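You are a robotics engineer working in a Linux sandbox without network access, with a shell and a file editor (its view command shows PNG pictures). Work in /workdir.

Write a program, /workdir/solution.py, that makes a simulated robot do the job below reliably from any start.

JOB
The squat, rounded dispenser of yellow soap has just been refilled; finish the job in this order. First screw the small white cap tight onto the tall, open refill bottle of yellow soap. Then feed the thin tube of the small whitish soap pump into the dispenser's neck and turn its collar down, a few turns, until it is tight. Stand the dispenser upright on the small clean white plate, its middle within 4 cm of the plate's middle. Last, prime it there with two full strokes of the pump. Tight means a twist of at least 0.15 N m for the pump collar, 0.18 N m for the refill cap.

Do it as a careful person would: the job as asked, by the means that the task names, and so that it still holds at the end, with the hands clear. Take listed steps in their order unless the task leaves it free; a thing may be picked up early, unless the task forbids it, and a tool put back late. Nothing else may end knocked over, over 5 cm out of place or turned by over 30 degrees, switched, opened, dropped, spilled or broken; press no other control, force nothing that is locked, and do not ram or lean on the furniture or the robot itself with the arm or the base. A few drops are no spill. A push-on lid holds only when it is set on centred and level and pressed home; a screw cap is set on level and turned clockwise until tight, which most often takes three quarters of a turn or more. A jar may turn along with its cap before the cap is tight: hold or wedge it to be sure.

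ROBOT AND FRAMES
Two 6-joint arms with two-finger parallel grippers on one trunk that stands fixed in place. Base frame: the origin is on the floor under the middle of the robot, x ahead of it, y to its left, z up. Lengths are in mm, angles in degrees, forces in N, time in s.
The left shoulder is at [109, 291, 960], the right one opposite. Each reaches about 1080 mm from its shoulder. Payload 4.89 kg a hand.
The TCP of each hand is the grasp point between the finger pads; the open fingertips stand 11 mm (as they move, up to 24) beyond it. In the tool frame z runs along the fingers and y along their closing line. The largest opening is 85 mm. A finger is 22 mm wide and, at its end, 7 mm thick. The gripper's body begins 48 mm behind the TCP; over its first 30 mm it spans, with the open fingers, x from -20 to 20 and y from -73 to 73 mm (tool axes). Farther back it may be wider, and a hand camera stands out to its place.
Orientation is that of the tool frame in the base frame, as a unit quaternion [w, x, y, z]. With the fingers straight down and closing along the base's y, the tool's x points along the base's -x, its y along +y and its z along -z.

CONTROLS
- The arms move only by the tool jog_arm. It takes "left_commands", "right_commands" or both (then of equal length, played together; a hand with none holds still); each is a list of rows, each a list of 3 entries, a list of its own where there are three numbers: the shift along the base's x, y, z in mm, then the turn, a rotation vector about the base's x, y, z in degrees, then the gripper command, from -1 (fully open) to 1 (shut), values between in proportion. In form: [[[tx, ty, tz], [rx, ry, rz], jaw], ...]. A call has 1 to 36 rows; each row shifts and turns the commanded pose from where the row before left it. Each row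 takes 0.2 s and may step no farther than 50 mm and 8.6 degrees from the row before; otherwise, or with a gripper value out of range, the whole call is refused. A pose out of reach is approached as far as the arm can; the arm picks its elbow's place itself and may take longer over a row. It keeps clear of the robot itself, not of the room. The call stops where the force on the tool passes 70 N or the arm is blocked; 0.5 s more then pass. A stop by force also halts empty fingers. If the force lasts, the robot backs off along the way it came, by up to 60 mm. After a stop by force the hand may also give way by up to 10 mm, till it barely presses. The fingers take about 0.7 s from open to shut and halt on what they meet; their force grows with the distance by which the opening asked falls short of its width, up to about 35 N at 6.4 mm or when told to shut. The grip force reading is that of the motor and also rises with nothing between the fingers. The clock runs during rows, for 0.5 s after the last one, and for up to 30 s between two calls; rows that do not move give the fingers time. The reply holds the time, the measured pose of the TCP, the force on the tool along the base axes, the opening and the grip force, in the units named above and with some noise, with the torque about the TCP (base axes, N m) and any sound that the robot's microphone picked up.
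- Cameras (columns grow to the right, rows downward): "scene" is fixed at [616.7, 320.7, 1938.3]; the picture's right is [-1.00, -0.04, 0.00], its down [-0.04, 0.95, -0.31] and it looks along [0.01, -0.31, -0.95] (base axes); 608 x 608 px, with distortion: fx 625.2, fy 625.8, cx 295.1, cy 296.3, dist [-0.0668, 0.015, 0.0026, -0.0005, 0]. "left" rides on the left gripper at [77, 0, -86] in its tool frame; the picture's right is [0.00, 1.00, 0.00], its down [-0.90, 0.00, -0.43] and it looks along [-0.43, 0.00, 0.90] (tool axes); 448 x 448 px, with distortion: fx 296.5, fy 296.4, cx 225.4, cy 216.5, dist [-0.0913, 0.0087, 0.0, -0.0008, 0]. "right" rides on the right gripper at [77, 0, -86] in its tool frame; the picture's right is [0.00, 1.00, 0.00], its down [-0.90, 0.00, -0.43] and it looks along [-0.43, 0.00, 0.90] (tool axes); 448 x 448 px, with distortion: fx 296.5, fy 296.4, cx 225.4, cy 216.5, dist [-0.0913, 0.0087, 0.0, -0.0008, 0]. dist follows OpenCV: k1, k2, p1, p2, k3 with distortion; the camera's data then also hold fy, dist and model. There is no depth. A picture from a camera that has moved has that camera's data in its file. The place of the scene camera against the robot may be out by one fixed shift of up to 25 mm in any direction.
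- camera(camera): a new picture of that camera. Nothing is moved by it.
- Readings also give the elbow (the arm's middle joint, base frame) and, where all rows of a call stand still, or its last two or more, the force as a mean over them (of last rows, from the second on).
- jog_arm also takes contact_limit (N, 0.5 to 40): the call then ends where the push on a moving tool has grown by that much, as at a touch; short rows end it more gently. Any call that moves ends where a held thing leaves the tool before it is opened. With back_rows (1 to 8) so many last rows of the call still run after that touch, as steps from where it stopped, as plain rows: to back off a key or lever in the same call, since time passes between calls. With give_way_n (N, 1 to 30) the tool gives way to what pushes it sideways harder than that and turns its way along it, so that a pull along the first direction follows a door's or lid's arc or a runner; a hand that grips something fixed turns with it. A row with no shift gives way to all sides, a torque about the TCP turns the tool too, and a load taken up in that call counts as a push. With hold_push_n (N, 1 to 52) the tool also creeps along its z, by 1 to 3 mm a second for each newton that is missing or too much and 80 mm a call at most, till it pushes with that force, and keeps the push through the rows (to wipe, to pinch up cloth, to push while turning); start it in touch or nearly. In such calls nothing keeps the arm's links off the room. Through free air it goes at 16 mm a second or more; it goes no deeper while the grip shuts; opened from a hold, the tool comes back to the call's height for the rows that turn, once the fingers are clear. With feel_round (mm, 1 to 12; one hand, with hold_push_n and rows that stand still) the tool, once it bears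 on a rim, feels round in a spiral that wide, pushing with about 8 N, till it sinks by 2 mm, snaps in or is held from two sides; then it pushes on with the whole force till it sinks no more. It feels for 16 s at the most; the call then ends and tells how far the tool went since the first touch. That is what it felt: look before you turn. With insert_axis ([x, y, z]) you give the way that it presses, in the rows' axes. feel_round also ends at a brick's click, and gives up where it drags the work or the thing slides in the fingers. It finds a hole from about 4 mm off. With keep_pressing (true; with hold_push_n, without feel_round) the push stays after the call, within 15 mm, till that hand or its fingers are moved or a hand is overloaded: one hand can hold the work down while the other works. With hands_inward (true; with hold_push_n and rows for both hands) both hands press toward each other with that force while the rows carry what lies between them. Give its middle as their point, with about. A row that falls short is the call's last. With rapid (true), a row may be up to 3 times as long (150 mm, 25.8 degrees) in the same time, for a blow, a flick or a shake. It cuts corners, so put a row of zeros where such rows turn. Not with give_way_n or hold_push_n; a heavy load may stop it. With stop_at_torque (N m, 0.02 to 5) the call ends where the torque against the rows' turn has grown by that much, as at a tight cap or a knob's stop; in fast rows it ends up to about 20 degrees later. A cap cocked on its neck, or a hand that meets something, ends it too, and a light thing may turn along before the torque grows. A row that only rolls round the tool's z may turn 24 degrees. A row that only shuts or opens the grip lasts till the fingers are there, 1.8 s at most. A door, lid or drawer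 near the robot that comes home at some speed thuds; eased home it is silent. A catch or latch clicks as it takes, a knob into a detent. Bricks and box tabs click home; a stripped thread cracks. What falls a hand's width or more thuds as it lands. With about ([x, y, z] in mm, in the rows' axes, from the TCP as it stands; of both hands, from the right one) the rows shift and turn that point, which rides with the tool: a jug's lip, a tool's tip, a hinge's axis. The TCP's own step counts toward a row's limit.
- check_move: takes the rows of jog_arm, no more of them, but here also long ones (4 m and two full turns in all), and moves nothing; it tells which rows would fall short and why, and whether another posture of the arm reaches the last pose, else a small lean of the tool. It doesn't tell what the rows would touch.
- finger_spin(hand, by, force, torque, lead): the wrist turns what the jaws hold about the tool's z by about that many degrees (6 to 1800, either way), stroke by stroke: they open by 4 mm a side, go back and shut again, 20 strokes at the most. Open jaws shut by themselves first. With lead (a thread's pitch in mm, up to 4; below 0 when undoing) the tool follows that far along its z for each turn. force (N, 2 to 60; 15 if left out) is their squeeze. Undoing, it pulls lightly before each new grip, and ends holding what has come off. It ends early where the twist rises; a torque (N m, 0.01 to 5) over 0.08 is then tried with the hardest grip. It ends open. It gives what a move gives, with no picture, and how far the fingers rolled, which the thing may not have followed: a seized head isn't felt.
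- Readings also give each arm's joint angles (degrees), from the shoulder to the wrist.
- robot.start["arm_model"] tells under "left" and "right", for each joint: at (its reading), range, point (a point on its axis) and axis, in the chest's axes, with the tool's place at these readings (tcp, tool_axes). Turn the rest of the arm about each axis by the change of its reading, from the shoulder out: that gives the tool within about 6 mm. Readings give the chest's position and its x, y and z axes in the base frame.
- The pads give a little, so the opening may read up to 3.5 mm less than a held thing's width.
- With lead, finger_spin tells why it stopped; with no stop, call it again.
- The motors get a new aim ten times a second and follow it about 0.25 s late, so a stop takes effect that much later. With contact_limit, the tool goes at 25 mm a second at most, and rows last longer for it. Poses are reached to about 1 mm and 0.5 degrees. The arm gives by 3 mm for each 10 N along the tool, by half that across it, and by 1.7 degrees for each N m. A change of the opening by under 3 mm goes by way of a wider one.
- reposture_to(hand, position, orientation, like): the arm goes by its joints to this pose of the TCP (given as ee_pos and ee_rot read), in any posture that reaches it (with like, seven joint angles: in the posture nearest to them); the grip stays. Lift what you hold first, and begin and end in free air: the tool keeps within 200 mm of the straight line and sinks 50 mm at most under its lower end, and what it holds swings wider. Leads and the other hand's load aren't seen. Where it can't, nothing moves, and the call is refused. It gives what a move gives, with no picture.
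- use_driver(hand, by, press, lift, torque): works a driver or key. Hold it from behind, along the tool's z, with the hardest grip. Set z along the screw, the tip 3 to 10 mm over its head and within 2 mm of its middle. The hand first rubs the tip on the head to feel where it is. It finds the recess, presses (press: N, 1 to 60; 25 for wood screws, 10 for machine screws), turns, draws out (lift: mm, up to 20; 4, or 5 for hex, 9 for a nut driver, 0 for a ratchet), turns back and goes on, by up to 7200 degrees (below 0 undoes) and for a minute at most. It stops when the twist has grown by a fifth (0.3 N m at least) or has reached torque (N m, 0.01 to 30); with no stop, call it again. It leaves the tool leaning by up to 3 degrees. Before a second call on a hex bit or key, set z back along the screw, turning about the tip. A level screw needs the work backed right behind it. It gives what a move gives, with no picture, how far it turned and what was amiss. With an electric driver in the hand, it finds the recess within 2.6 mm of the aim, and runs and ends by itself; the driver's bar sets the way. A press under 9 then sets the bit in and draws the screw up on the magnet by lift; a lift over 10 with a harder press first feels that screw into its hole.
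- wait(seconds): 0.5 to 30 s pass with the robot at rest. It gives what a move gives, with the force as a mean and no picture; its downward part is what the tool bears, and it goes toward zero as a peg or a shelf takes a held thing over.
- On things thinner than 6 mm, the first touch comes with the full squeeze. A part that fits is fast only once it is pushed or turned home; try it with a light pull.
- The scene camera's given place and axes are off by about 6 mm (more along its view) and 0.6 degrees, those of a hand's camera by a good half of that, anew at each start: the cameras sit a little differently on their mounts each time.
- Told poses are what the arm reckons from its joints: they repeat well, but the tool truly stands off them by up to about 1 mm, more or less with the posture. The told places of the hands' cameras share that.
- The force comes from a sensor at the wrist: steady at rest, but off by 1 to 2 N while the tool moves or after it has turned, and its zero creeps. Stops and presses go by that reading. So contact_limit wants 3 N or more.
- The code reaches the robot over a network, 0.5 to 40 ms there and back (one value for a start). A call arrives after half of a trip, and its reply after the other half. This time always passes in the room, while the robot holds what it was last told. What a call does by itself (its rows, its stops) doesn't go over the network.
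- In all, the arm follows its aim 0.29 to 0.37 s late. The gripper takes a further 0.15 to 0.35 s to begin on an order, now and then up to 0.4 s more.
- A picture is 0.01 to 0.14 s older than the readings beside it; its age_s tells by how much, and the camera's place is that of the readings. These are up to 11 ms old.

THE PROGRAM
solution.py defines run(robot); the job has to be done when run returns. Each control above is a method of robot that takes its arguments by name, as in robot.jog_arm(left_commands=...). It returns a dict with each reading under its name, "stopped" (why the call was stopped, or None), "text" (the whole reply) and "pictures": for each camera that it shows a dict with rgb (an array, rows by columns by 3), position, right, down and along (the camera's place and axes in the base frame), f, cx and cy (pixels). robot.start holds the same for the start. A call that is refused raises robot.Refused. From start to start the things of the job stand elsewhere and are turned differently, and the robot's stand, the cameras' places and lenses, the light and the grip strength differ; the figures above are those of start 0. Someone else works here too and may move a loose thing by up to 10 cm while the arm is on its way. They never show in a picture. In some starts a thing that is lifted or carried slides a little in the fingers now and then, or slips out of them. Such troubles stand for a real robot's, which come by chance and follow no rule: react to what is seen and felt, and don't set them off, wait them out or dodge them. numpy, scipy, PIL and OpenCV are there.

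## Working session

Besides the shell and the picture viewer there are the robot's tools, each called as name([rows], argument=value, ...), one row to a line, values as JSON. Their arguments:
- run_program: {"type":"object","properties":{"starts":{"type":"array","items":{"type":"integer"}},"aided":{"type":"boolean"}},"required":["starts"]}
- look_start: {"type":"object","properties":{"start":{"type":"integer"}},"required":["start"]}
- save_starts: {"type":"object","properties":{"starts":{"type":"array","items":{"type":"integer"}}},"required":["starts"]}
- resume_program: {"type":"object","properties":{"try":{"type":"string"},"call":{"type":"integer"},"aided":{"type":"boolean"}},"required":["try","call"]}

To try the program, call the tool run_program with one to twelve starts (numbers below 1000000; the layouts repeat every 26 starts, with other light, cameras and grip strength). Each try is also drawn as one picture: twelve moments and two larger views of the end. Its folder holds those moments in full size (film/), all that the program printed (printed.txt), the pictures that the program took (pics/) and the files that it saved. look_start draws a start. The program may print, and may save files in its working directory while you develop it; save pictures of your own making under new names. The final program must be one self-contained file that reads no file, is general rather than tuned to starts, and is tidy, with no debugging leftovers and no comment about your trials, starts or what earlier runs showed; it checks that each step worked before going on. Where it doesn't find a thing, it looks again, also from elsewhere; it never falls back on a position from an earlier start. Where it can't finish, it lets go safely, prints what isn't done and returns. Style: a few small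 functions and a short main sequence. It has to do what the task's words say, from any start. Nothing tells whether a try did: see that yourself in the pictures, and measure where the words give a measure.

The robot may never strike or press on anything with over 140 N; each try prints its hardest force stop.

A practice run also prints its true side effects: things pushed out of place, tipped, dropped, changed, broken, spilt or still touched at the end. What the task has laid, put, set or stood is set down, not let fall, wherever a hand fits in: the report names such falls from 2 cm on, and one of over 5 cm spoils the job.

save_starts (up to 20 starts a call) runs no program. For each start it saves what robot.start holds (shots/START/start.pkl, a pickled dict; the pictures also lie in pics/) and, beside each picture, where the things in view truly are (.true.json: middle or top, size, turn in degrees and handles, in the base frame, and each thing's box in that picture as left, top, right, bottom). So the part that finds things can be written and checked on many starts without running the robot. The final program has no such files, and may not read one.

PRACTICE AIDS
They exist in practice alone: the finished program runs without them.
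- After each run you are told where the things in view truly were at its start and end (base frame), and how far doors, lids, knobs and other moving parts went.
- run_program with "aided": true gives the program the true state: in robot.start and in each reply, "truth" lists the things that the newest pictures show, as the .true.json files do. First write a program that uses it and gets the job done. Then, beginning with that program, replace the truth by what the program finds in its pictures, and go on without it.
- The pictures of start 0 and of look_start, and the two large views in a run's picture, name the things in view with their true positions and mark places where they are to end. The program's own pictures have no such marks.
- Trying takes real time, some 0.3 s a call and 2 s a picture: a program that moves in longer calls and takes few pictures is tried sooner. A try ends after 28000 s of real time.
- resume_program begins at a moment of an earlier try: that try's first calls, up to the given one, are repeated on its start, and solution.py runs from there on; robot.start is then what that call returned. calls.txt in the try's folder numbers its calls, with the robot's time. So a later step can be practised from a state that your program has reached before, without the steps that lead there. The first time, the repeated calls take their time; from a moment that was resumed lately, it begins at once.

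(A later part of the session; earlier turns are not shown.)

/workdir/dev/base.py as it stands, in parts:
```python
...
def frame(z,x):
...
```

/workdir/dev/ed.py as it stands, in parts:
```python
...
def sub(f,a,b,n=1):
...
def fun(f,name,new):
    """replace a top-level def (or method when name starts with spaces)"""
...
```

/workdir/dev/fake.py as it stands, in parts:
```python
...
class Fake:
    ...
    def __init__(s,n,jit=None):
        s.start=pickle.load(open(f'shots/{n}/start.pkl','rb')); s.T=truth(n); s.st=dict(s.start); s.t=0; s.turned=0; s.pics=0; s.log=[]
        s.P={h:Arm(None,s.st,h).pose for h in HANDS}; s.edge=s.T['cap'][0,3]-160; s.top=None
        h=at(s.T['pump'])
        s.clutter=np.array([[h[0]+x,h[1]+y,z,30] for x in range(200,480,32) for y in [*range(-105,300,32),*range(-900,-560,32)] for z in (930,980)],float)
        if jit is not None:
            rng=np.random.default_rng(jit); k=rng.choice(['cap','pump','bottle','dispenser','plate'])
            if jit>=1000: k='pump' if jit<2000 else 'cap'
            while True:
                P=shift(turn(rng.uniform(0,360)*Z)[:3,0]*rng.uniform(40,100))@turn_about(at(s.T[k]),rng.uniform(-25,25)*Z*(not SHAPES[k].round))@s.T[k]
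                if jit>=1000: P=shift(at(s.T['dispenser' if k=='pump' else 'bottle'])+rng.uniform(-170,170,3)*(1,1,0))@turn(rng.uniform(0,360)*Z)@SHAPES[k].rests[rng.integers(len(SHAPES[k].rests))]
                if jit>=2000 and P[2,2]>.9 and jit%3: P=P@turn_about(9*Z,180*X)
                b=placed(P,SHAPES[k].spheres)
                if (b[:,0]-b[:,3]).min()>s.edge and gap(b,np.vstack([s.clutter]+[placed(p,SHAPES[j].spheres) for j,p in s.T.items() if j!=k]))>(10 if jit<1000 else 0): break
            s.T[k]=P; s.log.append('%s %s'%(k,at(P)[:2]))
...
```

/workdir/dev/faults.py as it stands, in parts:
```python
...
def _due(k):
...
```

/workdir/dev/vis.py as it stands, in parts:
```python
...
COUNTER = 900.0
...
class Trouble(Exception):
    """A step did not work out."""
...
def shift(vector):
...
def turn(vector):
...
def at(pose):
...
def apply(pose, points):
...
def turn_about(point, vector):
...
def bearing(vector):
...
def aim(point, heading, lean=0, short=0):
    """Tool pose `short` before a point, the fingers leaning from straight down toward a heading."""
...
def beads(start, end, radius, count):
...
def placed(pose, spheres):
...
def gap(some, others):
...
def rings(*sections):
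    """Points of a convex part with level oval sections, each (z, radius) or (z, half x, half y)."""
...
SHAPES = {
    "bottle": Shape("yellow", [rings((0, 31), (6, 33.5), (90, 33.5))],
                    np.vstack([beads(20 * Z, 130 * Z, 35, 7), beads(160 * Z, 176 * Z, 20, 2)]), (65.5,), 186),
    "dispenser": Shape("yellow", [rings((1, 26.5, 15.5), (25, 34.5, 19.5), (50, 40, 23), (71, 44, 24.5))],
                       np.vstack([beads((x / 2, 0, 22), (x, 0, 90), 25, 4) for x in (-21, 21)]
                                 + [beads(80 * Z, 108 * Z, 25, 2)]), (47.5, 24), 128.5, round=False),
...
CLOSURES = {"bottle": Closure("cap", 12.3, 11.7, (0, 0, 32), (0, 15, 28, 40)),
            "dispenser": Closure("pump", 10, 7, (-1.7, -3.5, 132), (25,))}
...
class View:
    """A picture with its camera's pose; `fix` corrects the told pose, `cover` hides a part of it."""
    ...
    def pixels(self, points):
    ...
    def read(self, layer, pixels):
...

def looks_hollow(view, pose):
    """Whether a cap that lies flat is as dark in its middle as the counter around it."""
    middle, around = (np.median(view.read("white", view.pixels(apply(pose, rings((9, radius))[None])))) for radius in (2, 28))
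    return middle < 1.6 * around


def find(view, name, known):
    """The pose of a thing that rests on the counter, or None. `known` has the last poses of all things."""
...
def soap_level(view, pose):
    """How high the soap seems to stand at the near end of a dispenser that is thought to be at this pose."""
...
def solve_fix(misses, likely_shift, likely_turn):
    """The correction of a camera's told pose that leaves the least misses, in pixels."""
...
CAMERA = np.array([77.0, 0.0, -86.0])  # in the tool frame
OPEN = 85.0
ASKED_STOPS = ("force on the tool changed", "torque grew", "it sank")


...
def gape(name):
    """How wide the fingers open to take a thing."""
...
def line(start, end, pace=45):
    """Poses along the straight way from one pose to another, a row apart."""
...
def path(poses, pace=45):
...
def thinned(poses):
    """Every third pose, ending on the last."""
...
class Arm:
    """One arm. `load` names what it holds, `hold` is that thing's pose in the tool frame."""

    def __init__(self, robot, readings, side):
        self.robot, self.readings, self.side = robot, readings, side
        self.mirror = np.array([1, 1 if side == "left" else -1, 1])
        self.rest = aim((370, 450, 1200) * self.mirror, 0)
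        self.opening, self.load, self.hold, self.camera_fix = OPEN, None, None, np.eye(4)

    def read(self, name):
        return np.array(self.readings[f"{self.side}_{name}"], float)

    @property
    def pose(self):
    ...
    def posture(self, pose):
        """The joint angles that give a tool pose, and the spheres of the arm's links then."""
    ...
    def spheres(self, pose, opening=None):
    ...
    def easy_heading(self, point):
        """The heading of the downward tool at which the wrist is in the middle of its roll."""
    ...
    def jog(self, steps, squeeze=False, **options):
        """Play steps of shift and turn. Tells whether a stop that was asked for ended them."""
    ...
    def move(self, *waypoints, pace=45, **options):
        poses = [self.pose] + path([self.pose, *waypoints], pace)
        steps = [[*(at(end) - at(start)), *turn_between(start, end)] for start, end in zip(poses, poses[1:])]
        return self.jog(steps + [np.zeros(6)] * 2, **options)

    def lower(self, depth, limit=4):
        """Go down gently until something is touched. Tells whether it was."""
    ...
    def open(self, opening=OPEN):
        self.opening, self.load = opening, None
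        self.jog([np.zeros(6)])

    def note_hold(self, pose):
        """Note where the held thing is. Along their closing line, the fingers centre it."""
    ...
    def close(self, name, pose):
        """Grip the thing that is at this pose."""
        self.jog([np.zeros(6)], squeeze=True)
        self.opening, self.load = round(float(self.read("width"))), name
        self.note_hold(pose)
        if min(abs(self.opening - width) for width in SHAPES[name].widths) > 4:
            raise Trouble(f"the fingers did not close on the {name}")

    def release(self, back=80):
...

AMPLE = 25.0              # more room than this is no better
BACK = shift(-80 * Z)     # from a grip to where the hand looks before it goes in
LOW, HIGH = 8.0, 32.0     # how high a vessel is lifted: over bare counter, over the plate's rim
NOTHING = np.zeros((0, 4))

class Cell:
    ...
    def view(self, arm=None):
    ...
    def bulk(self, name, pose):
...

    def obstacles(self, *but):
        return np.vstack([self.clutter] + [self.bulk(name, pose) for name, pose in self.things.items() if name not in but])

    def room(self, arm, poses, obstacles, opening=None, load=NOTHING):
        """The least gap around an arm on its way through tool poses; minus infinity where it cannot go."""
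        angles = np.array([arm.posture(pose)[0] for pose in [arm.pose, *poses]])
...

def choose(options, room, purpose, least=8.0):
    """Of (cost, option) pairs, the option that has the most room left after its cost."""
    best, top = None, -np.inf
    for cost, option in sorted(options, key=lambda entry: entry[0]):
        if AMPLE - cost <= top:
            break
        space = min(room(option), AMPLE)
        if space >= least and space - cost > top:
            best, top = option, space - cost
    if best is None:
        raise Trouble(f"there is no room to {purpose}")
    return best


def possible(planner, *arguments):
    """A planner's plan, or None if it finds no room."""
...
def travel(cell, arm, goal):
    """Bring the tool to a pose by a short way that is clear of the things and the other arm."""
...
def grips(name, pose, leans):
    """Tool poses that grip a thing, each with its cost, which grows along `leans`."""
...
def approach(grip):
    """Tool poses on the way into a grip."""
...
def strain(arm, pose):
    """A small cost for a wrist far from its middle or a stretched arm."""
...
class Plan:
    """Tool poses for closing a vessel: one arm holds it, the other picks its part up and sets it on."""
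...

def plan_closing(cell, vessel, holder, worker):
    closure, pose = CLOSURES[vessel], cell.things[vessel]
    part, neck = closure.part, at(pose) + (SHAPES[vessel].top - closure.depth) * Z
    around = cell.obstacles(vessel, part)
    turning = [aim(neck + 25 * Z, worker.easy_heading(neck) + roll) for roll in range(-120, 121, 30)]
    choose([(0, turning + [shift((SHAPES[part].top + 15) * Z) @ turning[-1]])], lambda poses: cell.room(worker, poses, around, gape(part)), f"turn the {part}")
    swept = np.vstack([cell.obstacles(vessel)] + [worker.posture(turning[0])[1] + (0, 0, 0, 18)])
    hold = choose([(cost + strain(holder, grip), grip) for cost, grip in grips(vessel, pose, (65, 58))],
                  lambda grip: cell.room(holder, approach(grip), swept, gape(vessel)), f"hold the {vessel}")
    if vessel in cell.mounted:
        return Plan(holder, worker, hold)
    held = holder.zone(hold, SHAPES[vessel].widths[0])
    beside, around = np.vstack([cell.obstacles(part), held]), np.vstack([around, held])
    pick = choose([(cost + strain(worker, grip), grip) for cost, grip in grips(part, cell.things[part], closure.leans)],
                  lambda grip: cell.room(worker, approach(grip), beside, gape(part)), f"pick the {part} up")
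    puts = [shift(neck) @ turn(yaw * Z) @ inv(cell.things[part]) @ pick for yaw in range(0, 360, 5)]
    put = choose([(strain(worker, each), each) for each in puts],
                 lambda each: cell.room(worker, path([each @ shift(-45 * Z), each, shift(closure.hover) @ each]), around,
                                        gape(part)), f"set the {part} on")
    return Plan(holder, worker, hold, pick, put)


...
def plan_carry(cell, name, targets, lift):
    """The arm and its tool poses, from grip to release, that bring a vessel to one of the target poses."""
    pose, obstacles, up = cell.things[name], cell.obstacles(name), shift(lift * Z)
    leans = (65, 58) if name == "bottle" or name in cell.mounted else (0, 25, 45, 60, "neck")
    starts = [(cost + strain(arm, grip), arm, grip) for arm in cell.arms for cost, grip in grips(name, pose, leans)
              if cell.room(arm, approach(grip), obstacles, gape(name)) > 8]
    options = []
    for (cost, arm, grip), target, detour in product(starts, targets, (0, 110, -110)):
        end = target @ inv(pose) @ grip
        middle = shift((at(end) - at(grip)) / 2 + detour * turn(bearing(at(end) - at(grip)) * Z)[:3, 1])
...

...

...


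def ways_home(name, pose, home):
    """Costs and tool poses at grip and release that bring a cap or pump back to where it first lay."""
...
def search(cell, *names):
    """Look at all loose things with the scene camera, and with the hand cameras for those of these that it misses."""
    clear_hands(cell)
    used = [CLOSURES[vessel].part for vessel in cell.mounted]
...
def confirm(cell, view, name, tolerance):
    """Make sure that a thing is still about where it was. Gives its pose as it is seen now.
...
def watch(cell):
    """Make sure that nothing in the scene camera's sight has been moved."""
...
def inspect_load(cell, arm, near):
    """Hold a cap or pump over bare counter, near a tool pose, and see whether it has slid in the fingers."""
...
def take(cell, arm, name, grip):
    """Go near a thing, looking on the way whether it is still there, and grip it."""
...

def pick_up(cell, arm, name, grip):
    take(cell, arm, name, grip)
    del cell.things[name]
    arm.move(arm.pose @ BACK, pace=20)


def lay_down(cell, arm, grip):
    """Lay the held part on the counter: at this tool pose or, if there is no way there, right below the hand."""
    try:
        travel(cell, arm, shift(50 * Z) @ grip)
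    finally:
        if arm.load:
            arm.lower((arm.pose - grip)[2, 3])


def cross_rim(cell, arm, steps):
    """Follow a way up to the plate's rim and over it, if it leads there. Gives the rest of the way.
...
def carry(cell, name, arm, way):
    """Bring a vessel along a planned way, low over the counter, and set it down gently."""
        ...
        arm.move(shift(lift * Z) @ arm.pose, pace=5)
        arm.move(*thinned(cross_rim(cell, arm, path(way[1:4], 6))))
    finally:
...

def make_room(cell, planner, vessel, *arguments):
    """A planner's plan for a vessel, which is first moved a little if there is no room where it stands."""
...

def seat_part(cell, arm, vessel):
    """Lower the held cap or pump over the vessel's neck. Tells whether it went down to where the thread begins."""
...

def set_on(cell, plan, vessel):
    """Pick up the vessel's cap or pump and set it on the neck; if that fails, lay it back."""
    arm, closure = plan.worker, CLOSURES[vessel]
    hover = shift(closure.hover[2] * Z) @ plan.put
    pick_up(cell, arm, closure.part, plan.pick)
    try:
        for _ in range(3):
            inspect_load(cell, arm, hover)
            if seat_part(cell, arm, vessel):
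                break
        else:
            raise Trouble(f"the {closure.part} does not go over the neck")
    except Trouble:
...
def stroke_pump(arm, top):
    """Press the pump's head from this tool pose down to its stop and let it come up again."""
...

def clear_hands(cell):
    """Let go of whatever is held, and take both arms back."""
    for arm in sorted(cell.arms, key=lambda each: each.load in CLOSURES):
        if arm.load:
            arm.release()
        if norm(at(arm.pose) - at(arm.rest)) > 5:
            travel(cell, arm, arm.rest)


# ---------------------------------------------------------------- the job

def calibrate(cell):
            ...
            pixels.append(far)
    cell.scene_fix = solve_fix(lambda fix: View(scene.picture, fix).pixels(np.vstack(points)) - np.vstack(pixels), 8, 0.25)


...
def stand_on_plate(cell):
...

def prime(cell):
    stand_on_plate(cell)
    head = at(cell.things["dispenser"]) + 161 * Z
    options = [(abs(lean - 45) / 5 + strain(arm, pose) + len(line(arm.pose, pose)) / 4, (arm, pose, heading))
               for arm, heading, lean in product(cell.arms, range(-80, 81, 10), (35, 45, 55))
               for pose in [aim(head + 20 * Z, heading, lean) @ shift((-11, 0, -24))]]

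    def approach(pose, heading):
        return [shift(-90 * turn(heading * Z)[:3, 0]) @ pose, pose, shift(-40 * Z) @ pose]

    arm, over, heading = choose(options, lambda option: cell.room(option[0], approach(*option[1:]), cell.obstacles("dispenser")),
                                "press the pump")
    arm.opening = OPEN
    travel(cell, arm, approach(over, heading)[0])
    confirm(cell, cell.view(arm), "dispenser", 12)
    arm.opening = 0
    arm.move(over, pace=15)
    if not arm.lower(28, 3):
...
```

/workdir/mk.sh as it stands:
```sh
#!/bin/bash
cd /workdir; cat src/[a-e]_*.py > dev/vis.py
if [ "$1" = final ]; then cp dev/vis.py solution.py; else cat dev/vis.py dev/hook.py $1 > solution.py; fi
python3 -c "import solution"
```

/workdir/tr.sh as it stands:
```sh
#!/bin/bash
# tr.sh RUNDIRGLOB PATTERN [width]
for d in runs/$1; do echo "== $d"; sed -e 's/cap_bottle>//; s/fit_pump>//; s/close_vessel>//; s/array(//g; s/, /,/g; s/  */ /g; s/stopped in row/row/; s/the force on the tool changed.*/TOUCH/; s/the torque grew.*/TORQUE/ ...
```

```bash
cd /workdir && cp -r src dev/src_023 && python3 - <<'EOF'
import sys; sys.path.insert(0,'dev')
from ed import *
# --- arm
sub(C,'''    """One arm. `load` names what it holds, `hold` is that thing's pose in the tool frame."""
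''','''    """One arm. `load` names what it holds, `hold` is that thing's pose in the tool frame.

    While a cap or pump is in the air, `source` is the tool pose at which it was picked up.
    """
''')
sub(C,'''        self.opening, self.load, self.hold, self.camera_fix = OPEN, None, None, np.eye(4)
''','''        self.opening, self.camera_fix = OPEN, np.eye(4)
        self.load = self.hold = self.source = None
''')
sub(C,'''        self.opening, self.load = opening, None
''','''        self.opening, self.load, self.source = opening, None, None
''')
sub(C,'''        self.opening, self.load = round(float(self.read("width"))), name
''','''        self.opening, self.load, self.source = round(float(self.read("width"))), name, None
''')
sub(C,'''        self.opening, self.load, self.source = opening, None, None
''','''        self.opening, self.load = opening, None
''')
# --- steps
fun(E,'pick_up','''
def pick_up(cell, arm, name, grip):
    take(cell, arm, name, grip)
    del cell.things[name]
    arm.source = grip
    arm.move(arm.pose @ BACK, pace=20)
''')
fun(E,'lay_down','''
def lay_down(cell, arm, grip):
    """Lay the held part on the counter: at this tool pose or, if there is no way there, right below the hand."""
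    arm.source = None
    try:
        travel(cell, arm, shift(50 * Z) @ grip)
    finally:
        if arm.load:
            arm.lower((arm.pose - grip)[2, 3])
''')
fun(E,'cross_rim','''
def follow(cell, arm, steps):
    """Carry a vessel through tool poses. If they lead onto the plate, look at its rim and again over its middle.

    If the dispenser hangs too low for the rim, or the plate has been moved, the hand ends short of the plate.
    """
    foot, plate = rings((0, 32, 19)), at(cell.things["plate"])
    over = [norm(apply(step @ arm.hold, foot) - plate, axis=1).min() < 114 for step in steps]
    if over[0] or not over[-1]:
        arm.move(*thinned(steps))
        return
    rim = over.index(True)
    try:
        for leg in (steps[:rim], steps[rim:rim + 5]):
            arm.move(*thinned(leg))
            watch(cell)
            if soap_level(cell.view(arm), arm.pose @ arm.hold) < 65:
                raise Trouble("the dispenser has slid down in the fingers")
        arm.move(*thinned(steps[rim + 4:]))
        watch(cell)
    except Trouble:
        arm.move(steps[rim - 1], pace=10)
        raise
''')
sub(E,'arm.move(*thinned(cross_rim(cell, arm, path(way[1:4], 6))))','follow(cell, arm, path(way[1:4], 6))')
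fun(E,'seat_part','''
def feel_in(arm, closure, seat):
    """Lower the held cap or pump toward its seat on a neck, feeling round at a touch. Tells whether it got there."""
    def height():
        return (arm.pose @ arm.hold - seat)[2, 3]

    touched = arm.move(*(shift(z * Z) @ seat @ inv(arm.hold) for z in (28, -6)), pace=4.5, contact_limit=4)
    first = height()
    if not touched or first > closure.depth + 25:
        return False
    for radius in (0, 3, 6, 9):
        if radius:
            arm.jog([STILL] * 3, hold_push_n=5, feel_round=radius, insert_axis=[0, 0, -1])
        if height() < closure.depth - (1.5 if first - height() > 4.5 else 6):
            return True
    return False


def seat_part(cell, arm, vessel):
    """Set the held cap or pump over the vessel's neck, or else draw it off again. Tells whether it sits."""
    closure, seated = CLOSURES[vessel], False
    seat = shift(at(cell.things[vessel]) + (SHAPES[vessel].top - closure.depth) * Z)
    seat = seat @ turn(bearing((arm.pose @ arm.hold)[:3, 0]) * Z)
    hover = seat @ shift(closure.hover) @ inv(arm.hold)
    cell.mounted[vessel], cell.turned = inv(cell.things[vessel]) @ seat, 0
    try:
        arm.move(hover, pace=20)
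        seated = feel_in(arm, closure, seat)
    finally:
        if arm.load and not seated:
            del cell.mounted[vessel]
            arm.move(shift(((hover - arm.pose)[2, 3] + 15) * Z) @ arm.pose, pace=10)
    return seated
''')
fun(E,'set_on','''
def set_on(cell, plan, vessel):
    """Pick up the vessel's cap or pump and leave it sitting on the neck."""
    arm, closure = plan.worker, CLOSURES[vessel]
    pick_up(cell, arm, closure.part, plan.pick)
    for _ in range(3):
        inspect_load(cell, arm, shift(closure.hover[2] * Z) @ plan.put)
        if seat_part(cell, arm, vessel):
            arm.release(45)
            return
    raise Trouble(f"the {closure.part} does not go over the neck")
''')
fun(E,'clear_hands','''
def clear_hands(cell):
    """Lay back what is in the air, let go of whatever is held, and take both arms back."""
    for arm in sorted(cell.arms, key=lambda each: each.load in CLOSURES):
        if arm.load and arm.source is not None:
            lay_down(cell, arm, arm.source)
        if arm.load:
            arm.release()
        if norm(at(arm.pose) - at(arm.rest)) > 5:
            travel(cell, arm, arm.rest)
''')
sub(C,'OPEN = 85.0\n','OPEN = 85.0\nSTILL = np.zeros(6)\n')
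sub(C,'[np.zeros(6)]','[STILL]',0); sub(E,'[np.zeros(6)]','[STILL]',0)
EOF
./mk.sh; awk 'length>120{print FILENAME": "FNR": "length}' src/*.py; python3 -m pyflakes dev/vis.py 2>&1 | head; cat dev/faults.py dev/x2.py
```

```text
src/b_vision.py: 170: 126
src/d_plan.py: 37: 123
src/d_plan.py: 137: 159
src/d_plan.py: 149: 121
src/e_steps.py: 79: 124
src/e_steps.py: 86: 127
src/e_steps.py: 172: 132
src/e_steps.py: 177: 129
src/e_steps.py: 357: 123
src/e_steps.py: 407: 129
python3.13: No module named pyflakes

# ---- fault injection (practice only)
_F = []
def _due(k):
    if _F and _F[0][0] == k: f = _F.pop(0); _log('FAULT', f); return f
def _raw(arm, poses, jaws):
    poses = [arm.pose] + poses
    rows = [[list(map(float, at(b) - at(a))), list(map(float, turn_between(a, b))), j] for a, b, j in zip(poses, poses[1:], jaws)]
    arm.readings.update(arm.robot.jog_arm(**{arm.side + '_commands': rows}))
def _letgo(arm, shut=True):
    _raw(arm, [arm.pose] * 4, [1 - 2 * (arm.opening + 20) / OPEN] * 4)
    if shut: _raw(arm, [arm.pose] * 5, [1] * 5)
_il = inspect_load
def inspect_load(cell, arm, near):
    f = _due('drop ' + arm.load)
    if f:
        up = shift(f[1] * Z) @ arm.pose
        arm.move(up); P = line(arm.pose, near, 30)[:f[2]]
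        _raw(arm, P, [1] * (len(P) - 3) + [-1] * 3); _raw(arm, [arm.pose] * 5, [1] * 5); arm.move(arm.pose)
    _il(cell, arm, near)
    f = _due('dropat ' + arm.load)
    if f: _letgo(arm); arm.move(arm.pose)
    f = _due('tilt ' + arm.load)
    if f: arm.hold = turn_about(apply(arm.hold, 14 * Z), f[1] * Y) @ arm.hold
    f = _due('off ' + arm.load)
    if f: arm.hold = arm.hold @ shift(f[1])
_mv = Arm.move
def _move(arm, *w, **k):
    if k.get('pace') == 4.5:
        f = _due('slipin ' + arm.load)
        if f:
            _mv(arm, shift(f[1]) @ w[-1], pace=5, contact_limit=4); _letgo(arm, False); _raw(arm, line(arm.pose, arm.pose @ shift(-60 * Z), 15), [-.5] * 9); _raw(arm, [arm.pose] * 5, [1] * 5); _mv(arm, arm.pose)
    return _mv(arm, *w, **k)
Arm.move = _move
_w = watch
def watch(cell):
    for arm in cell.arms:
        if arm.load == 'dispenser' and 'cross_rim' in [f.name for f in _tb.extract_stack()]:
            f = _due('rim')
            if f and f[1]: _raw(arm, [arm.pose] * 4, [1 - 2 * 54 / OPEN] * 4); _raw(arm, [arm.pose] * 5, [1] * 5)
    _w(cell)
_at = attempt
def attempt(c, s, tries=9): return _at(c, s, tries)
_r0 = _run
def _run(robot):
    _F.extend(_PLAN.get(int(_true('dispenser')[1]), [])); _r0(robot)
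_PLAN = {177: [('dropat cap',), ('tilt pump', 5.5), ('tilt pump', -11), ('tilt pump', 0), ('slipin pump', (0, 0, 70)), ('rim', 1), ('rim', 0), ('rim', 1)],
         255: [('dropat cap',), ('dropat cap',), ('drop pump', 60, 10)]}
```

```bash
cd /workdir && python3 - <<'EOF'
import sys; sys.path.insert(0,'dev')
from ed import *
fun(E,'follow','''
def follow(cell, arm, steps):
    """Carry a vessel through tool poses. If they lead onto the plate, look at its rim and again over its middle.

    If the dispenser hangs too low for the rim, or the plate has been moved, the hand ends short of the plate.
    """
    foot, plate = rings((0, 32, 19)), at(cell.things["plate"])
    over = [norm(apply(step @ arm.hold, foot) - plate, axis=1).min() < 114 for step in steps]
    if over[0] or not over[-1]:
        arm.move(*thinned(steps))
        return
    rim = over.index(True)
    for leg in (steps[:rim], steps[rim:rim + 5], steps[rim + 5:-1] + steps[-1:]):
        arm.move(*thinned(leg))
        try:
            watch(cell)
            if leg[-1] is not steps[-1] and soap_level(cell.view(arm), arm.pose @ arm.hold) < 65:
                raise Trouble("the dispenser has slid down in the fingers")
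        except Trouble:
            arm.move(steps[rim - 1], pace=10)
            raise
''')
fun(B,'looks_hollow','''
def looks_hollow(view, pose):
    """Whether a cap that lies flat is as dark in its middle as the counter around it."""
    circles = apply(pose, np.array([rings((9, 2)), rings((9, 28))]))
    middle, around = np.median(view.read("white", view.pixels(circles)), axis=1)
    return middle < 1.6 * around
''')
fun(D,'    obstacles','''
    def obstacles(self, *but):
        things = [self.bulk(name, pose) for name, pose in self.things.items() if name not in but]
        return np.vstack([self.clutter, *things])
''')
fun(D,'plan_closing','''
def best_grip(cell, arm, name, leans, obstacles):
    options = [(cost + strain(arm, grip), grip) for cost, grip in grips(name, cell.things[name], leans)]
    return choose(options, lambda grip: cell.room(arm, approach(grip), obstacles, gape(name)), f"grip the {name}")


def plan_closing(cell, vessel, holder, worker):
    closure = CLOSURES[vessel]
    part, neck = closure.part, at(cell.things[vessel]) + (SHAPES[vessel].top - closure.depth) * Z
    around = cell.obstacles(vessel, part)
    turning = [aim(neck + 25 * Z, worker.easy_heading(neck) + roll) for roll in range(-120, 121, 30)]
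    if cell.room(worker, [*turning, shift((SHAPES[part].top + 15) * Z) @ turning[-1]], around, gape(part)) < ENOUGH:
        raise Trouble(f"there is no room to turn the {part}")
    hold = best_grip(cell, holder, vessel, LEVEL_LEANS, np.vstack([cell.obstacles(vessel), worker.sleeve(turning[0])]))
    if vessel in cell.mounted:
        return Plan(holder, worker, hold)
    held = holder.zone(hold, SHAPES[vessel].widths[0])
    pick = best_grip(cell, worker, part, closure.leans, np.vstack([cell.obstacles(part), held]))

    def room(put):
        way = path([put @ shift(-45 * Z), put, shift(closure.hover) @ put])
        return cell.room(worker, way, np.vstack([around, held]), gape(part))

    puts = [shift(neck) @ turn(yaw * Z) @ inv(cell.things[part]) @ pick for yaw in range(0, 360, 5)]
    options = [(strain(worker, put), put) for put in puts]
    return Plan(holder, worker, hold, pick, choose(options, room, f"set the {part} on"))
''')
fun(C,'    zone','''
    def sleeve(self, pose):
        """The spheres of the arm's links, with the distance that the robot keeps from them."""
        return self.posture(pose)[1] + (0, 0, 0, 18)

    def zone(self, pose, opening=None):
        """The spheres that the other arm has to keep out of."""
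        return np.vstack([self.spheres(pose, opening), self.sleeve(pose)])
''')
sub(D,'''AMPLE = 25.0              # more room than this is no better
BACK = shift(-80 * Z)     # from a grip to where the hand looks before it goes in
LOW, HIGH = 8.0, 32.0     # how high a vessel is lifted: over bare counter, over the plate's rim
''','''ENOUGH, AMPLE = 8.0, 25.0  # room around the arm: the least that will do, and beyond which more is no better
BACK = shift(-80 * Z)      # from a grip to where the hand looks before it goes in
LOW, HIGH = 8.0, 32.0      # how high a vessel is lifted: over bare counter, over the plate's rim
LEVEL_LEANS = (65, 58)     # of fingers that grip a vessel below its cap or pump
''')
sub(D,'least=8.0','least=ENOUGH')
sub(D,'leans = (65, 58) if','leans = LEVEL_LEANS if')
sub(D,'gape(name)) > 8]','gape(name)) > ENOUGH]')
fun(E,'inspect_load','''
def showing_poses(cell, arm, near):
    """Tool poses near this one, first those with bare counter below the held part and, for the camera, behind it."""
    other, load = cell.other(arm), placed(arm.hold, SHAPES[arm.load].spheres)
    obstacles = np.vstack([cell.obstacles(), other.zone(other.pose)])

    def cost(pose):
        eye, tip = np.append(apply(pose, CAMERA), 0), min(placed(pose, load), key=lambda sphere: sphere[2])
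        behind = eye + np.outer(COUNTER + np.arange(0, 121, 40) - eye[2], tip - eye) / min(tip[2] - eye[2], -1)
        below = beads((*tip[:2], COUNTER), tip[:3], tip[3], 6)
        backdrop = max(-gap(behind, cell.obstacles()), abs(behind[0, 0] - cell.edge - 130) - 110)
        ground = max(-gap(below, obstacles), cell.edge + 70 - tip[0])
        return np.clip([backdrop, ground], -15, 40).sum() + norm(at(pose) - at(near)) / 4

    poses = [shift((x, y, 0)) @ near for x, y in product(range(-80, 81, 40), repeat=2)]
    return [pose for pose in sorted(poses, key=cost) if cell.room(arm, [pose], obstacles, load=load) > 4] or [near]


def inspect_load(cell, arm, near):
    """Hold a cap or pump near a tool pose and see whether it has slid in the fingers."""
    finder = find_held_cap if arm.load == "cap" else find_held_pump
    for pose in showing_poses(cell, arm, near)[:6:2]:
        travel(cell, arm, pose)
        seen = finder(View(cell.view(arm).picture, arm.camera_fix), arm.pose @ arm.hold)
        if seen is not None:
            arm.note_hold(seen)
            return
''')
fun(E,'make_room','''
def free_places(cell, vessel):
    """Other poses on the counter for a vessel, the nearest first."""
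    yaws = [0] if SHAPES[vessel].round else range(-90, 90, 30)
    moves = product(range(-200, 201, 40), range(-280, 281, 40), yaws)
    for x, y, yaw in sorted(moves, key=lambda move: norm(np.multiply(move, (1, 1, 0.5))))[1:]:
        pose = shift((x, y, 0)) @ cell.things[vessel] @ turn(yaw * Z)
        if pose[0, 3] > cell.edge + 70 and gap(cell.bulk(vessel, pose), cell.obstacles(vessel)) > AMPLE:
            yield pose


def make_room(cell, planner, vessel, *arguments):
    """A planner's plan for a vessel, which is first moved a little if there is no room where it stands."""
    if plan := possible(planner, cell, vessel, *arguments):
        return plan
    for target in free_places(cell, vessel):
        moved = copy(cell)
        moved.things, moved.margin = {**cell.things, vessel: target}, 6
        if way := possible(planner, moved, vessel, *arguments) and possible(plan_carry, cell, vessel, [target], LOW):
            cell.homes.setdefault(vessel, cell.things[vessel])
            carry(cell, vessel, *way)
            break
    return planner(cell, vessel, *arguments)
''')
fun(E,'prime','''
def prime(cell):
    stand_on_plate(cell)
    arm, before, over = plan_press(cell)
    arm.opening = OPEN
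    travel(cell, arm, before)
    confirm(cell, cell.view(arm), "dispenser", 12)
    arm.opening = 0
    arm.move(over, pace=15)
    if not arm.lower(28, 3):
        raise Trouble("the pump's head was not felt")
    top = arm.pose
    while cell.strokes < 2:
        stroke_pump(arm, top)
        cell.strokes += 1
    arm.move(shift(20 * Z) @ arm.pose @ BACK)
''')
sub(D,'def ways_home(','''def plan_press(cell):
    """The arm that presses the pump's head with the side of its shut fingers, and its poses before and over it."""
    head, obstacles, options = at(cell.things["dispenser"]) + 161 * Z, cell.obstacles("dispenser"), []
    for arm, heading, lean in product(cell.arms, range(-80, 81, 10), (35, 45, 55)):
        over = aim(head + 20 * Z, heading, lean) @ shift((-11, 0, -24))
        way = [shift(-90 * turn(heading * Z)[:3, 0]) @ over, over, shift(-40 * Z) @ over]
        options.append((abs(lean - 45) / 5 + strain(arm, over) + len(line(arm.pose, over)) / 4, (arm, *way)))
    return choose(options, lambda option: cell.room(option[0], option[1:], obstacles), "press the pump")[:3]


def ways_home(''')
s=open('dev/faults.py').read().replace("'cross_rim'","'follow'"); open('dev/faults.py','w').write(s)
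EOF
./mk.sh; awk 'length>120{print FILENAME": "FNR": "length}' src/*.py; python3 dev/fake.py | cut -c1-120
```

```text
src/e_steps.py: 366: 123
0 None sim 277 pics 23 cpu 3.4 dis[  80. -120.]/-60(23s) dis[152. -56.]/61(30s)
1 None sim 276 pics 23 cpu 1.4 dis[0. 0.]/59(23s) dis[211. -52.]/-60(30s)
2 None sim 242 pics 21 cpu 1.2 dis[288. -21.]/-2(30s)
3 None sim 253 pics 21 cpu 1.2 dis[342.  -3.]/51(31s)
4 None sim 247 pics 21 cpu 1.1 dis[175. -96.]/-9(30s)
5 None sim 279 pics 23 cpu 1.8 dis[-40.  -0.]/29(23s) dis[223. 103.]/-12(30s)
6 None sim 285 pics 25 cpu 2.3 dis[  0. -40.]/59(22s) dis[0. 0.]/-29(24s) dis[ 188. -117.]/-16(29s)
7 None sim 262 pics 23 cpu 1.4 dis[ -0. -40.]/29(22s) dis[ 165. -107.]/-16(29s)
8 None sim 257 pics 21 cpu 1.3 dis[208. 125.]/-66(30s)
9 None sim 262 pics 23 cpu 1.5 dis[ 40. -80.]/-59(23s) dis[ 244. -106.]/-27(29s)
10 None sim 290 pics 25 cpu 2.3 dis[  0. -40.]/-29(22s) dis[ 0. -0.]/-29(24s) dis[ 186. -149.]/-31(29s)
11 None sim 285 pics 25 cpu 2.1 dis[0. 0.]/60(22s) dis[0. 0.]/-30(23s) dis[233.  11.]/-11(30s)
12 None sim 240 pics 21 cpu 1.1 dis[246. -64.]/-61(30s)
13 None sim 275 pics 23 cpu 1.6 dis[ 40. -40.]/30(22s) dis[242. -87.]/28(30s)
14 None sim 297 pics 26 cpu 2.2 bot[-40.   0.]/0(24s) dis[ 227. -106.]/-27(31s) bot[40.  0.]/0(25s)
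15 None sim 264 pics 23 cpu 1.4 dis[ 0. -0.]/-60(23s) dis[231.  15.]/-39(30s)
16 None sim 254 pics 21 cpu 1.2 dis[ 232. -108.]/26(29s)
17 None sim 239 pics 21 cpu 1.3 dis[197. -40.]/82(30s)
18 None sim 267 pics 23 cpu 1.6 dis[40.  0.]/-90(25s) dis[185. 114.]/-23(31s)
19 None sim 239 pics 21 cpu 1.0 dis[313. 121.]/-2(31s)
20 None sim 242 pics 21 cpu 1.4 dis[220. -57.]/-100(30s)
21 None sim 258 pics 21 cpu 1.2 dis[215. -43.]/22(29s)
22 None sim 262 pics 23 cpu 1.3 dis[ 40. -40.]/29(21s) dis[ 274. -121.]/-23(30s)
23 None sim 277 pics 23 cpu 1.8 dis[-40.  40.]/-60(24s) dis[194.  28.]/-64(29s)
24 None sim 283 pics 25 cpu 2.2 dis[ -0. -40.]/60(22s) dis[ 0. -0.]/-29(23s) dis[ 263. -103.]/3(30s)
25 None sim 287 pics 25 cpu 2.3 dis[ 40. -80.]/30(21s) dis[-0.  0.]/-29(23s) dis[ 287. -119.]/-19(30s)
```

```bash
cd /workdir && python3 - <<'EOF'
import sys; sys.path.insert(0,'dev')
from ed import *
sub(E,'''    cell.scene_fix = solve_fix(lambda fix: View(scene.picture, fix).pixels(np.vstack(points)) - np.vstack(pixels), 8, 0.25)
''','''    points, pixels = np.vstack(points), np.vstack(pixels)
    cell.scene_fix = solve_fix(lambda fix: View(scene.picture, fix).pixels(points) - pixels, 8, 0.25)
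''')
sub('dev/fake.py','''        if jit is not None:
''','''        if jit is not None and jit>=3000:
            rng=np.random.default_rng(jit); s.edge+=rng.uniform(-4,18); s.clutter[:,:2]+=rng.uniform(-14,14,2)
            for k in s.T: s.T[k]=shift(rng.normal(0,2,3)*(1,1,0))@turn_about(at(s.T[k]),rng.normal(0,2)*Z*(not SHAPES[k].round))@s.T[k]
        elif jit is not None:
''')
open('dev/x3.py','w').write('''
_mr = make_room
def make_room(cell, planner, vessel, *a):
    f = _due('move %s %s' % (planner.__name__[5:8], vessel))
    if f: cell.things[f[1]] = shift((*f[2], 0)) @ cell.things[f[1]]
    return _mr(cell, planner, vessel, *a)
_w2 = watch
def watch(cell):
    if 'follow' in [f.name for f in _tb.extract_stack()]:
        f = _due('leg')
        if f and f[1]: cell.things['plate'] = shift((0, f[1], 0)) @ cell.things['plate']
    elif _due('blind'): return
    _w2(cell)
_PLAN = {186: [('move eit bottle', 'bottle', (-30, 70)), ('move eit bottle', 'cap', (-40, -70)), ('blind',), ('move eit dispenser', 'dispenser', (20, -60)), ('blind',), ('move eit dispenser', 'pump', (-50, 40)), ('blind',), ('blind',),
               ('move car dispenser', 'plate', (-30, -50)), ('blind',), ('leg', 0), ('leg', 0), ('leg', 0), ('leg', 40)],
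         177: [('dropat cap',), ('tilt pump', 5.5), ('tilt pump', -11), ('tilt pump', 0), ('slipin pump', (0, 0, 70)), ('rim', 1), ('rim', 0), ('rim', 1), ('rim', 0), ('rim', 0), ('rim', 1)],
         100: [('off cap', (6, 0, 0)), ('tilt pump', 12), ('tilt pump', 12), ('tilt pump', 12)]}
''')
EOF
./mk.sh "dev/faults.py dev/x3.py"; python3 dev/fake.py 3000 3156 | grep '!!'
```

```text
(no output)
```

run_program(starts=[16,7,17], aided=true)

```text
start 16: the program ran to its end; ended at 440 s after 226 calls; force stops 0; side effects: none; picture: runs/024_start16/film.png
truly, at the start (base frame, mm): soap refill bottle middle [630.0, -146.0, 993.0], turned 79.0 degrees; soap dispenser middle [563.0, 186.0, 965.0], turned -46.0 degrees; side plate top [795.0, 78.0, 906.0], turned 4.0 degrees; soap pump middle [603.0, 351.0, 912.0], slid to -0.0 (shut 0.0, open 11.0)
truly, at the end (base frame, mm): soap refill bottle middle [630.0, -146.0, 993.0], turned 78.0 degrees; soap dispenser middle [794.0, 77.0, 972.0], turned -20.0 degrees; side plate top [795.0, 78.0, 906.0], turned 4.0 degrees; soap pump middle [790.0, 74.0, 1062.0], slid to -0.0 (shut 0.0, open 11.0); refill cap middle [630.0, -146.0, 1079.0], turned 129.0 degrees
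truly, parts that move: soap pump slides from 0 (shut) to 11 (open) mm: -0 at the start, -0 to 11 on the way, -0 at the end; dishwasher program dial turns from 0 (shut) to 240 (open) degrees: 0 at the start, 0 to 0 on the way, 0 at the end; kitchen scale tare button slides from 0 (shut) to 2 (open) mm: -0 at the start, -0 to -0 on the way, -0 at the end; top right drawer unit drawer slides from 0 (shut) to 575 (open) mm: 0 at the start, 0 to 0 on the way, 0 at the end; kettle switch turns from 0 (shut) to 14 (open) degrees: 0 at the start, 0 to 0 on the way, 0 at the end; dishwasher start button slides from 0 (shut) to 2 (open) mm: -0 at the start, -0 to -0 on the way, -0 at the end
cap_bottle: the bottle may have been moved
cap_bottle: the cap may have been moved
fit_pump: the dispenser may have been moved
fit_pump: the pump may have been moved
stand_on_plate: the plate may have been moved
sim time 440.3

start 7: the program ran to its end; ended at 708 s after 374 calls; force stops 0; side effects: none; picture: runs/024_start7/film.png
truly, at the start (base frame, mm): soap refill bottle middle [663.0, -65.0, 993.0], turned 67.0 degrees; soap dispenser middle [725.0, 177.0, 965.0], turned 167.0 degrees; side plate top [890.0, 30.0, 906.0], turned -90.0 degrees; soap pump middle [653.0, 301.0, 912.0], slid to -0.0 (shut 0.0, open 11.0); pump collar middle [735.0, 308.0, 914.0], turned -89.0 degrees; refill cap middle [680.0, -300.0, 909.0], turned -90.0 degrees
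truly, at the end (base frame, mm): soap refill bottle middle [661.0, -69.0, 993.0], turned 65.0 degrees; soap dispenser middle [724.0, 140.0, 965.0], turned -163.0 degrees; side plate top [890.0, 30.0, 906.0], turned -90.0 degrees; soap pump middle [781.0, 146.0, 911.0], slid to -0.0 (shut 0.0, open 11.0)
truly, parts that move: soap pump slides from 0 (shut) to 11 (open) mm: -0 at the start, -0 to -0 on the way, -0 at the end; dishwasher program dial turns from 0 (shut) to 240 (open) degrees: 0 at the start, 0 to 0 on the way, 0 at the end; dishwasher power button slides from 0 (shut) to 2 (open) mm: -0 at the start, -0 to -0 on the way, -0 at the end; dishwasher start button slides from 0 (shut) to 2 (open) mm: -0 at the start, -0 to -0 on the way, -0 at the end; kitchen scale tare button slides from 0 (shut) to 2 (open) mm: -0 at the start, -0 to -0 on the way, -0 at the end; kettle switch turns from 0 (shut) to 14 (open) degrees: 0 at the start, 0 to 0 on the way, 0 at the end; top right drawer unit drawer slides from 0 (shut) to 575 (open) mm: 0 at the start, 0 to 0 on the way, 0 at the end; second right drawer unit drawer slides from 0 (shut) to 575 (open) mm: 0 at the start, 0 to 0 on the way, 0 at the end
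cap_bottle: the cap has slipped
cap_bottle: the cap has slipped
fit_pump: the pump has slipped
fit_pump: cannot find the pump
fit_pump: cannot find the pump
fit_pump: cannot find the pump
fit_pump: cannot find the pump
fit_pump: cannot find the pump
fit_pump: cannot find the pump
fit_pump: cannot find the pump
fit_pump: cannot find the pump
Not done: screw the pump into the dispenser; stand the dispenser on the plate; prime the pump with two strokes; leave the refill bottle in its place; leave the dispenser on the plate
sim time 708.5

start 17: the program ran to its end; ended at 488 s after 229 calls; force stops 0; side effects: none; picture: runs/024_start17/film.png
truly, at the start (base frame, mm): soap refill bottle middle [582.0, -189.0, 993.0], turned -171.0 degrees; soap dispenser middle [605.0, 100.0, 965.0], turned -123.0 degrees; side plate top [802.0, 60.0, 906.0], turned 168.0 degrees; soap pump middle [603.0, 301.0, 912.0], slid to -0.0 (shut 0.0, open 11.0)
truly, at the end (base frame, mm): soap refill bottle middle [582.0, -189.0, 993.0], turned -172.0 degrees; soap dispenser middle [798.0, 59.0, 972.0], turned -39.0 degrees; side plate top [802.0, 60.0, 906.0], turned 168.0 degrees; soap pump middle [793.0, 58.0, 1062.0], slid to -0.0 (shut 0.0, open 11.0); refill cap middle [582.0, -189.0, 1079.0], turned -165.0 degrees
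truly, parts that move: soap pump slides from 0 (shut) to 11 (open) mm: -0 at the start, -0 to 11 on the way, -0 at the end; dishwasher program dial turns from 0 (shut) to 240 (open) degrees: 0 at the start, 0 to 0 on the way, 0 at the end; dishwasher power button slides from 0 (shut) to 2 (open) mm: -0 at the start, -0 to -0 on the way, -0 at the end; top right drawer unit drawer slides from 0 (shut) to 575 (open) mm: 0 at the start, 0 to 0 on the way, 0 at the end; kitchen scale tare button slides from 0 (shut) to 2 (open) mm: -0 at the start, -0 to -0 on the way, -0 at the end; kettle switch turns from 0 (shut) to 14 (open) degrees: 0 at the start, 0 to 0 on the way, 0 at the end; second right drawer unit drawer slides from 0 (shut) to 575 (open) mm: 0 at the start, 0 to 0 on the way, 0 at the end
fit_pump: the pump does not go over the neck
sim time 487.9
```

```bash
cd /workdir && ./tr.sh '024_start7' 'PRINT|FAULT|feel_in|seat_part|find pump (None)' 190 | sed -n '1,32p'; ./tr.sh '024_start16' 'FAULT|follow|confirm plate|PRINT' 110 | tail -22; python3 dev/pv.py '024_start7' 'fit_pump' '6:14'
```

```text
== runs/024_start7
 64.3 PRINT cap_bottle: the cap has slipped
 103.2 FAULT ('dropat cap',)
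 109.2 PRINT cap_bottle: the cap has slipped
 222.3 r _run>set_on>seat_part>_move>move 7 [660.3,-69.9,1134.6] F [0.4,0.7,-1.4] Mz 0.0 w 32.4 j7 8.7 cap err [ 0.4 0.5 -1.3] [-12.0,1] 
 224.4 r _run>set_on>seat_part>feel_in>_move>move 11 [660.9,-70.0,1111.9] F [0.1,0.5,0.0] Mz -0.01 w 32.4 j7 8.6 cap err [ 0.8 0.5 -1. ] [-12.0,1] row 8 (right hand): TOUCH
 242.9 r _run>set_on>seat_part>feel_in 3 [661.9,-71.8,1101.1] F [0.1,3.4,3.2] Mz 0.04 w 32.4 j7 9.9 cap err [ 1. 0.7 -0.8] [-11.0,1] ['the right tool went since the first touch: [1.1,-1.4,0.
 359.0 FAULT ('tilt pump',5.5)
 361.2 l _run>set_on>seat_part>_move>move 7 [728.3,147.3,1175.7] F [1.6,-1.0,2.7] Mz -0.28 w 27.6 j7 40.6 pump err [-1. -1.6 -0.1] [[0.05,0.08,-1.0],-0.0] 
 362.9 l _run>set_on>seat_part>feel_in>_move>move 34 [728.0,147.1,1160.6] F [0.1,-0.4,2.1] Mz 0.01 w 27.6 j7 40.5 pump err [-1.3 -2.9 -0.1] [[0.03,0.06,-1.0],-0.0] row 6 (left hand): TOUCH
 364.6 l _run>set_on>seat_part>_move>move 5 [728.1,147.3,1189.7] F [0.1,0.0,-0.1] Mz -0.01 w 27.6 j7 40.6 pump err [-1.3 -2.7 -0.1] [[0.03,0.06,-1.0],-0.0] 
 366.2 FAULT ('tilt pump',-11)
 368.3 l _run>set_on>seat_part>_move>move 6 [727.5,147.4,1172.2] F [1.0,-0.4,-0.1] Mz -0.13 w 27.6 j7 23.5 pump err [ 0.6 1.4 -0.1] [[-0.1,-0.17,-0.98],-0.0] 
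 371.1 l _run>set_on>seat_part>feel_in>_move>move 34 [729.8,149.0,1133.3] F [-0.3,0.3,-0.2] Mz 0.04 w 27.6 j7 23.2 pump err [ 1. 1.8 -0. ] [[-0.1,-0.19,-0.98],-0.0] row 12 (left hand): TOUCH
 373.6 l _run>set_on>seat_part>_move>move 8 [728.2,148.6,1185.4] F [-0.5,0.1,-0.3] Mz 0.07 w 27.6 j7 23.0 pump err [0.4 1.4 0.1] [[-0.1,-0.19,-0.98],-0.0] 
 379.1 FAULT ('tilt pump',0)
 381.2 l _run>set_on>seat_part>_move>move 6 [727.7,147.1,1172.0] F [-0.3,-0.2,-0.1] Mz 0.03 w 27.6 j7 23.6 pump err [ 1.2 1.9 -0.3] [[-0.11,-0.19,-0.98],-0.0] 
 381.2 FAULT ('slipin pump',(0,0,70))
 384.0 l _run>set_on>seat_part>feel_in>_move>move 16 [730.7,147.9,1128.8] F [-0.2,-0.4,0.1] Mz 0.06 w 27.6 j7 23.1 pump err [1.3 2.1 0.1] [[-0.11,-0.2,-0.97],-0.0] row 11 (left hand): TOUCH
 386.1 l _run>set_on>seat_part>feel_in>_move>_letgo>_raw 4 [730.7,147.9,1128.8] F [-0.2,0.0,-0.1] Mz 0.03 w 48.0 j7 23.0 pump err [-63.8 28.1 193.7] [[0.3,-0.95,0.13],-0.0] 
 387.6 l _run>set_on>seat_part>feel_in>_move>_raw 4 [752.1,193.0,1141.3] F [-0.1,0.1,-0.3] Mz 0.01 w 64.0 j7 21.3 pump err [-42.2 73.2 206.1] [[0.3,-0.95,0.13],-0.0] ['left hand out of reach
 390.1 l _run>set_on>seat_part>feel_in>_move>_raw 5 [752.0,192.9,1141.2] F [0.0,0.4,0.3] Mz 0.03 w 0.0 j7 21.2 pump err [-42.3 73.1 206. ] [[0.3,-0.95,0.13],-0.0] 
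 391.4 l _run>set_on>seat_part>feel_in>_move>move 3 [752.0,192.9,1141.2] F [0.2,0.0,0.1] Mz -0.03 w 0.0 j7 21.2 pump err [-42.3 73.1 206. ] [[0.3,-0.95,0.13],-0.0] 
 391.4 PRINT fit_pump: the pump has slipped
 410.9 find pump None {'axis': [0.3,-0.95,0.13],'now': -0.0}
 415.3 find pump None {'axis': [0.3,-0.95,0.13],'now': -0.0}
 418.2 find pump None {'axis': [0.3,-0.95,0.13],'now': -0.0}
 422.0 find pump None {'axis': [0.3,-0.95,0.13],'now': -0.0}
 425.0 find pump None {'axis': [0.3,-0.95,0.13],'now': -0.0}
 428.3 find pump None {'axis': [0.3,-0.95,0.13],'now': -0.0}
 432.2 find pump None {'axis': [0.3,-0.95,0.13],'now': -0.0}
 435.2 find pump None {'axis': [0.3,-0.95,0.13],'now': -0.0}
 50.8 FAULT ('blind',)
 62.4 PRINT cap_bottle: the cap may have been moved
 77.7 confirm plate q1.00 d0.0 15
 91.0 confirm plate q1.00 d0.0 15
 184.7 FAULT ('move eit dispenser','dispenser',(20,-60))
 190.0 FAULT ('blind',)
 191.9 PRINT fit_pump: the dispenser may have been moved
 197.3 FAULT ('move eit dispenser','pump',(-50,40))
 203.2 FAULT ('blind',)
 214.9 FAULT ('blind',)
 217.0 PRINT fit_pump: the pump may have been moved
 246.5 confirm plate q0.98 d0.1 15
 351.1 FAULT ('move car dispenser','plate',(-30,-50))
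 354.4 FAULT ('blind',)
 366.2 l _run>stand_on_plate>carry>follow>_move>move 9 [659.4,143.1,1012.2] F [1.5,-13.9,4.0] Mz 1.57 w 47.7 j
 366.2 FAULT ('leg',0)
 366.2 PIC 45 scene _run>stand_on_plate>carry>follow>watch>watch>watch
 366.2 confirm plate q0.25 d4.4 15
 367.6 l _run>stand_on_plate>carry>follow>_move>move 3 [659.5,143.1,1011.7] F [1.7,-14.0,3.9] Mz 1.57 w 47.7 j
 372.4 PRINT stand_on_plate: the plate may have been moved
 382.4 confirm plate q0.99 d0.0 15
 394.4 l _run>stand_on_plate>carry>follow>_move>move 10 [783.7,81.7,1015.2] F [-1.1,0.6,-1.7] Mz -0.03 w 47.7 
```

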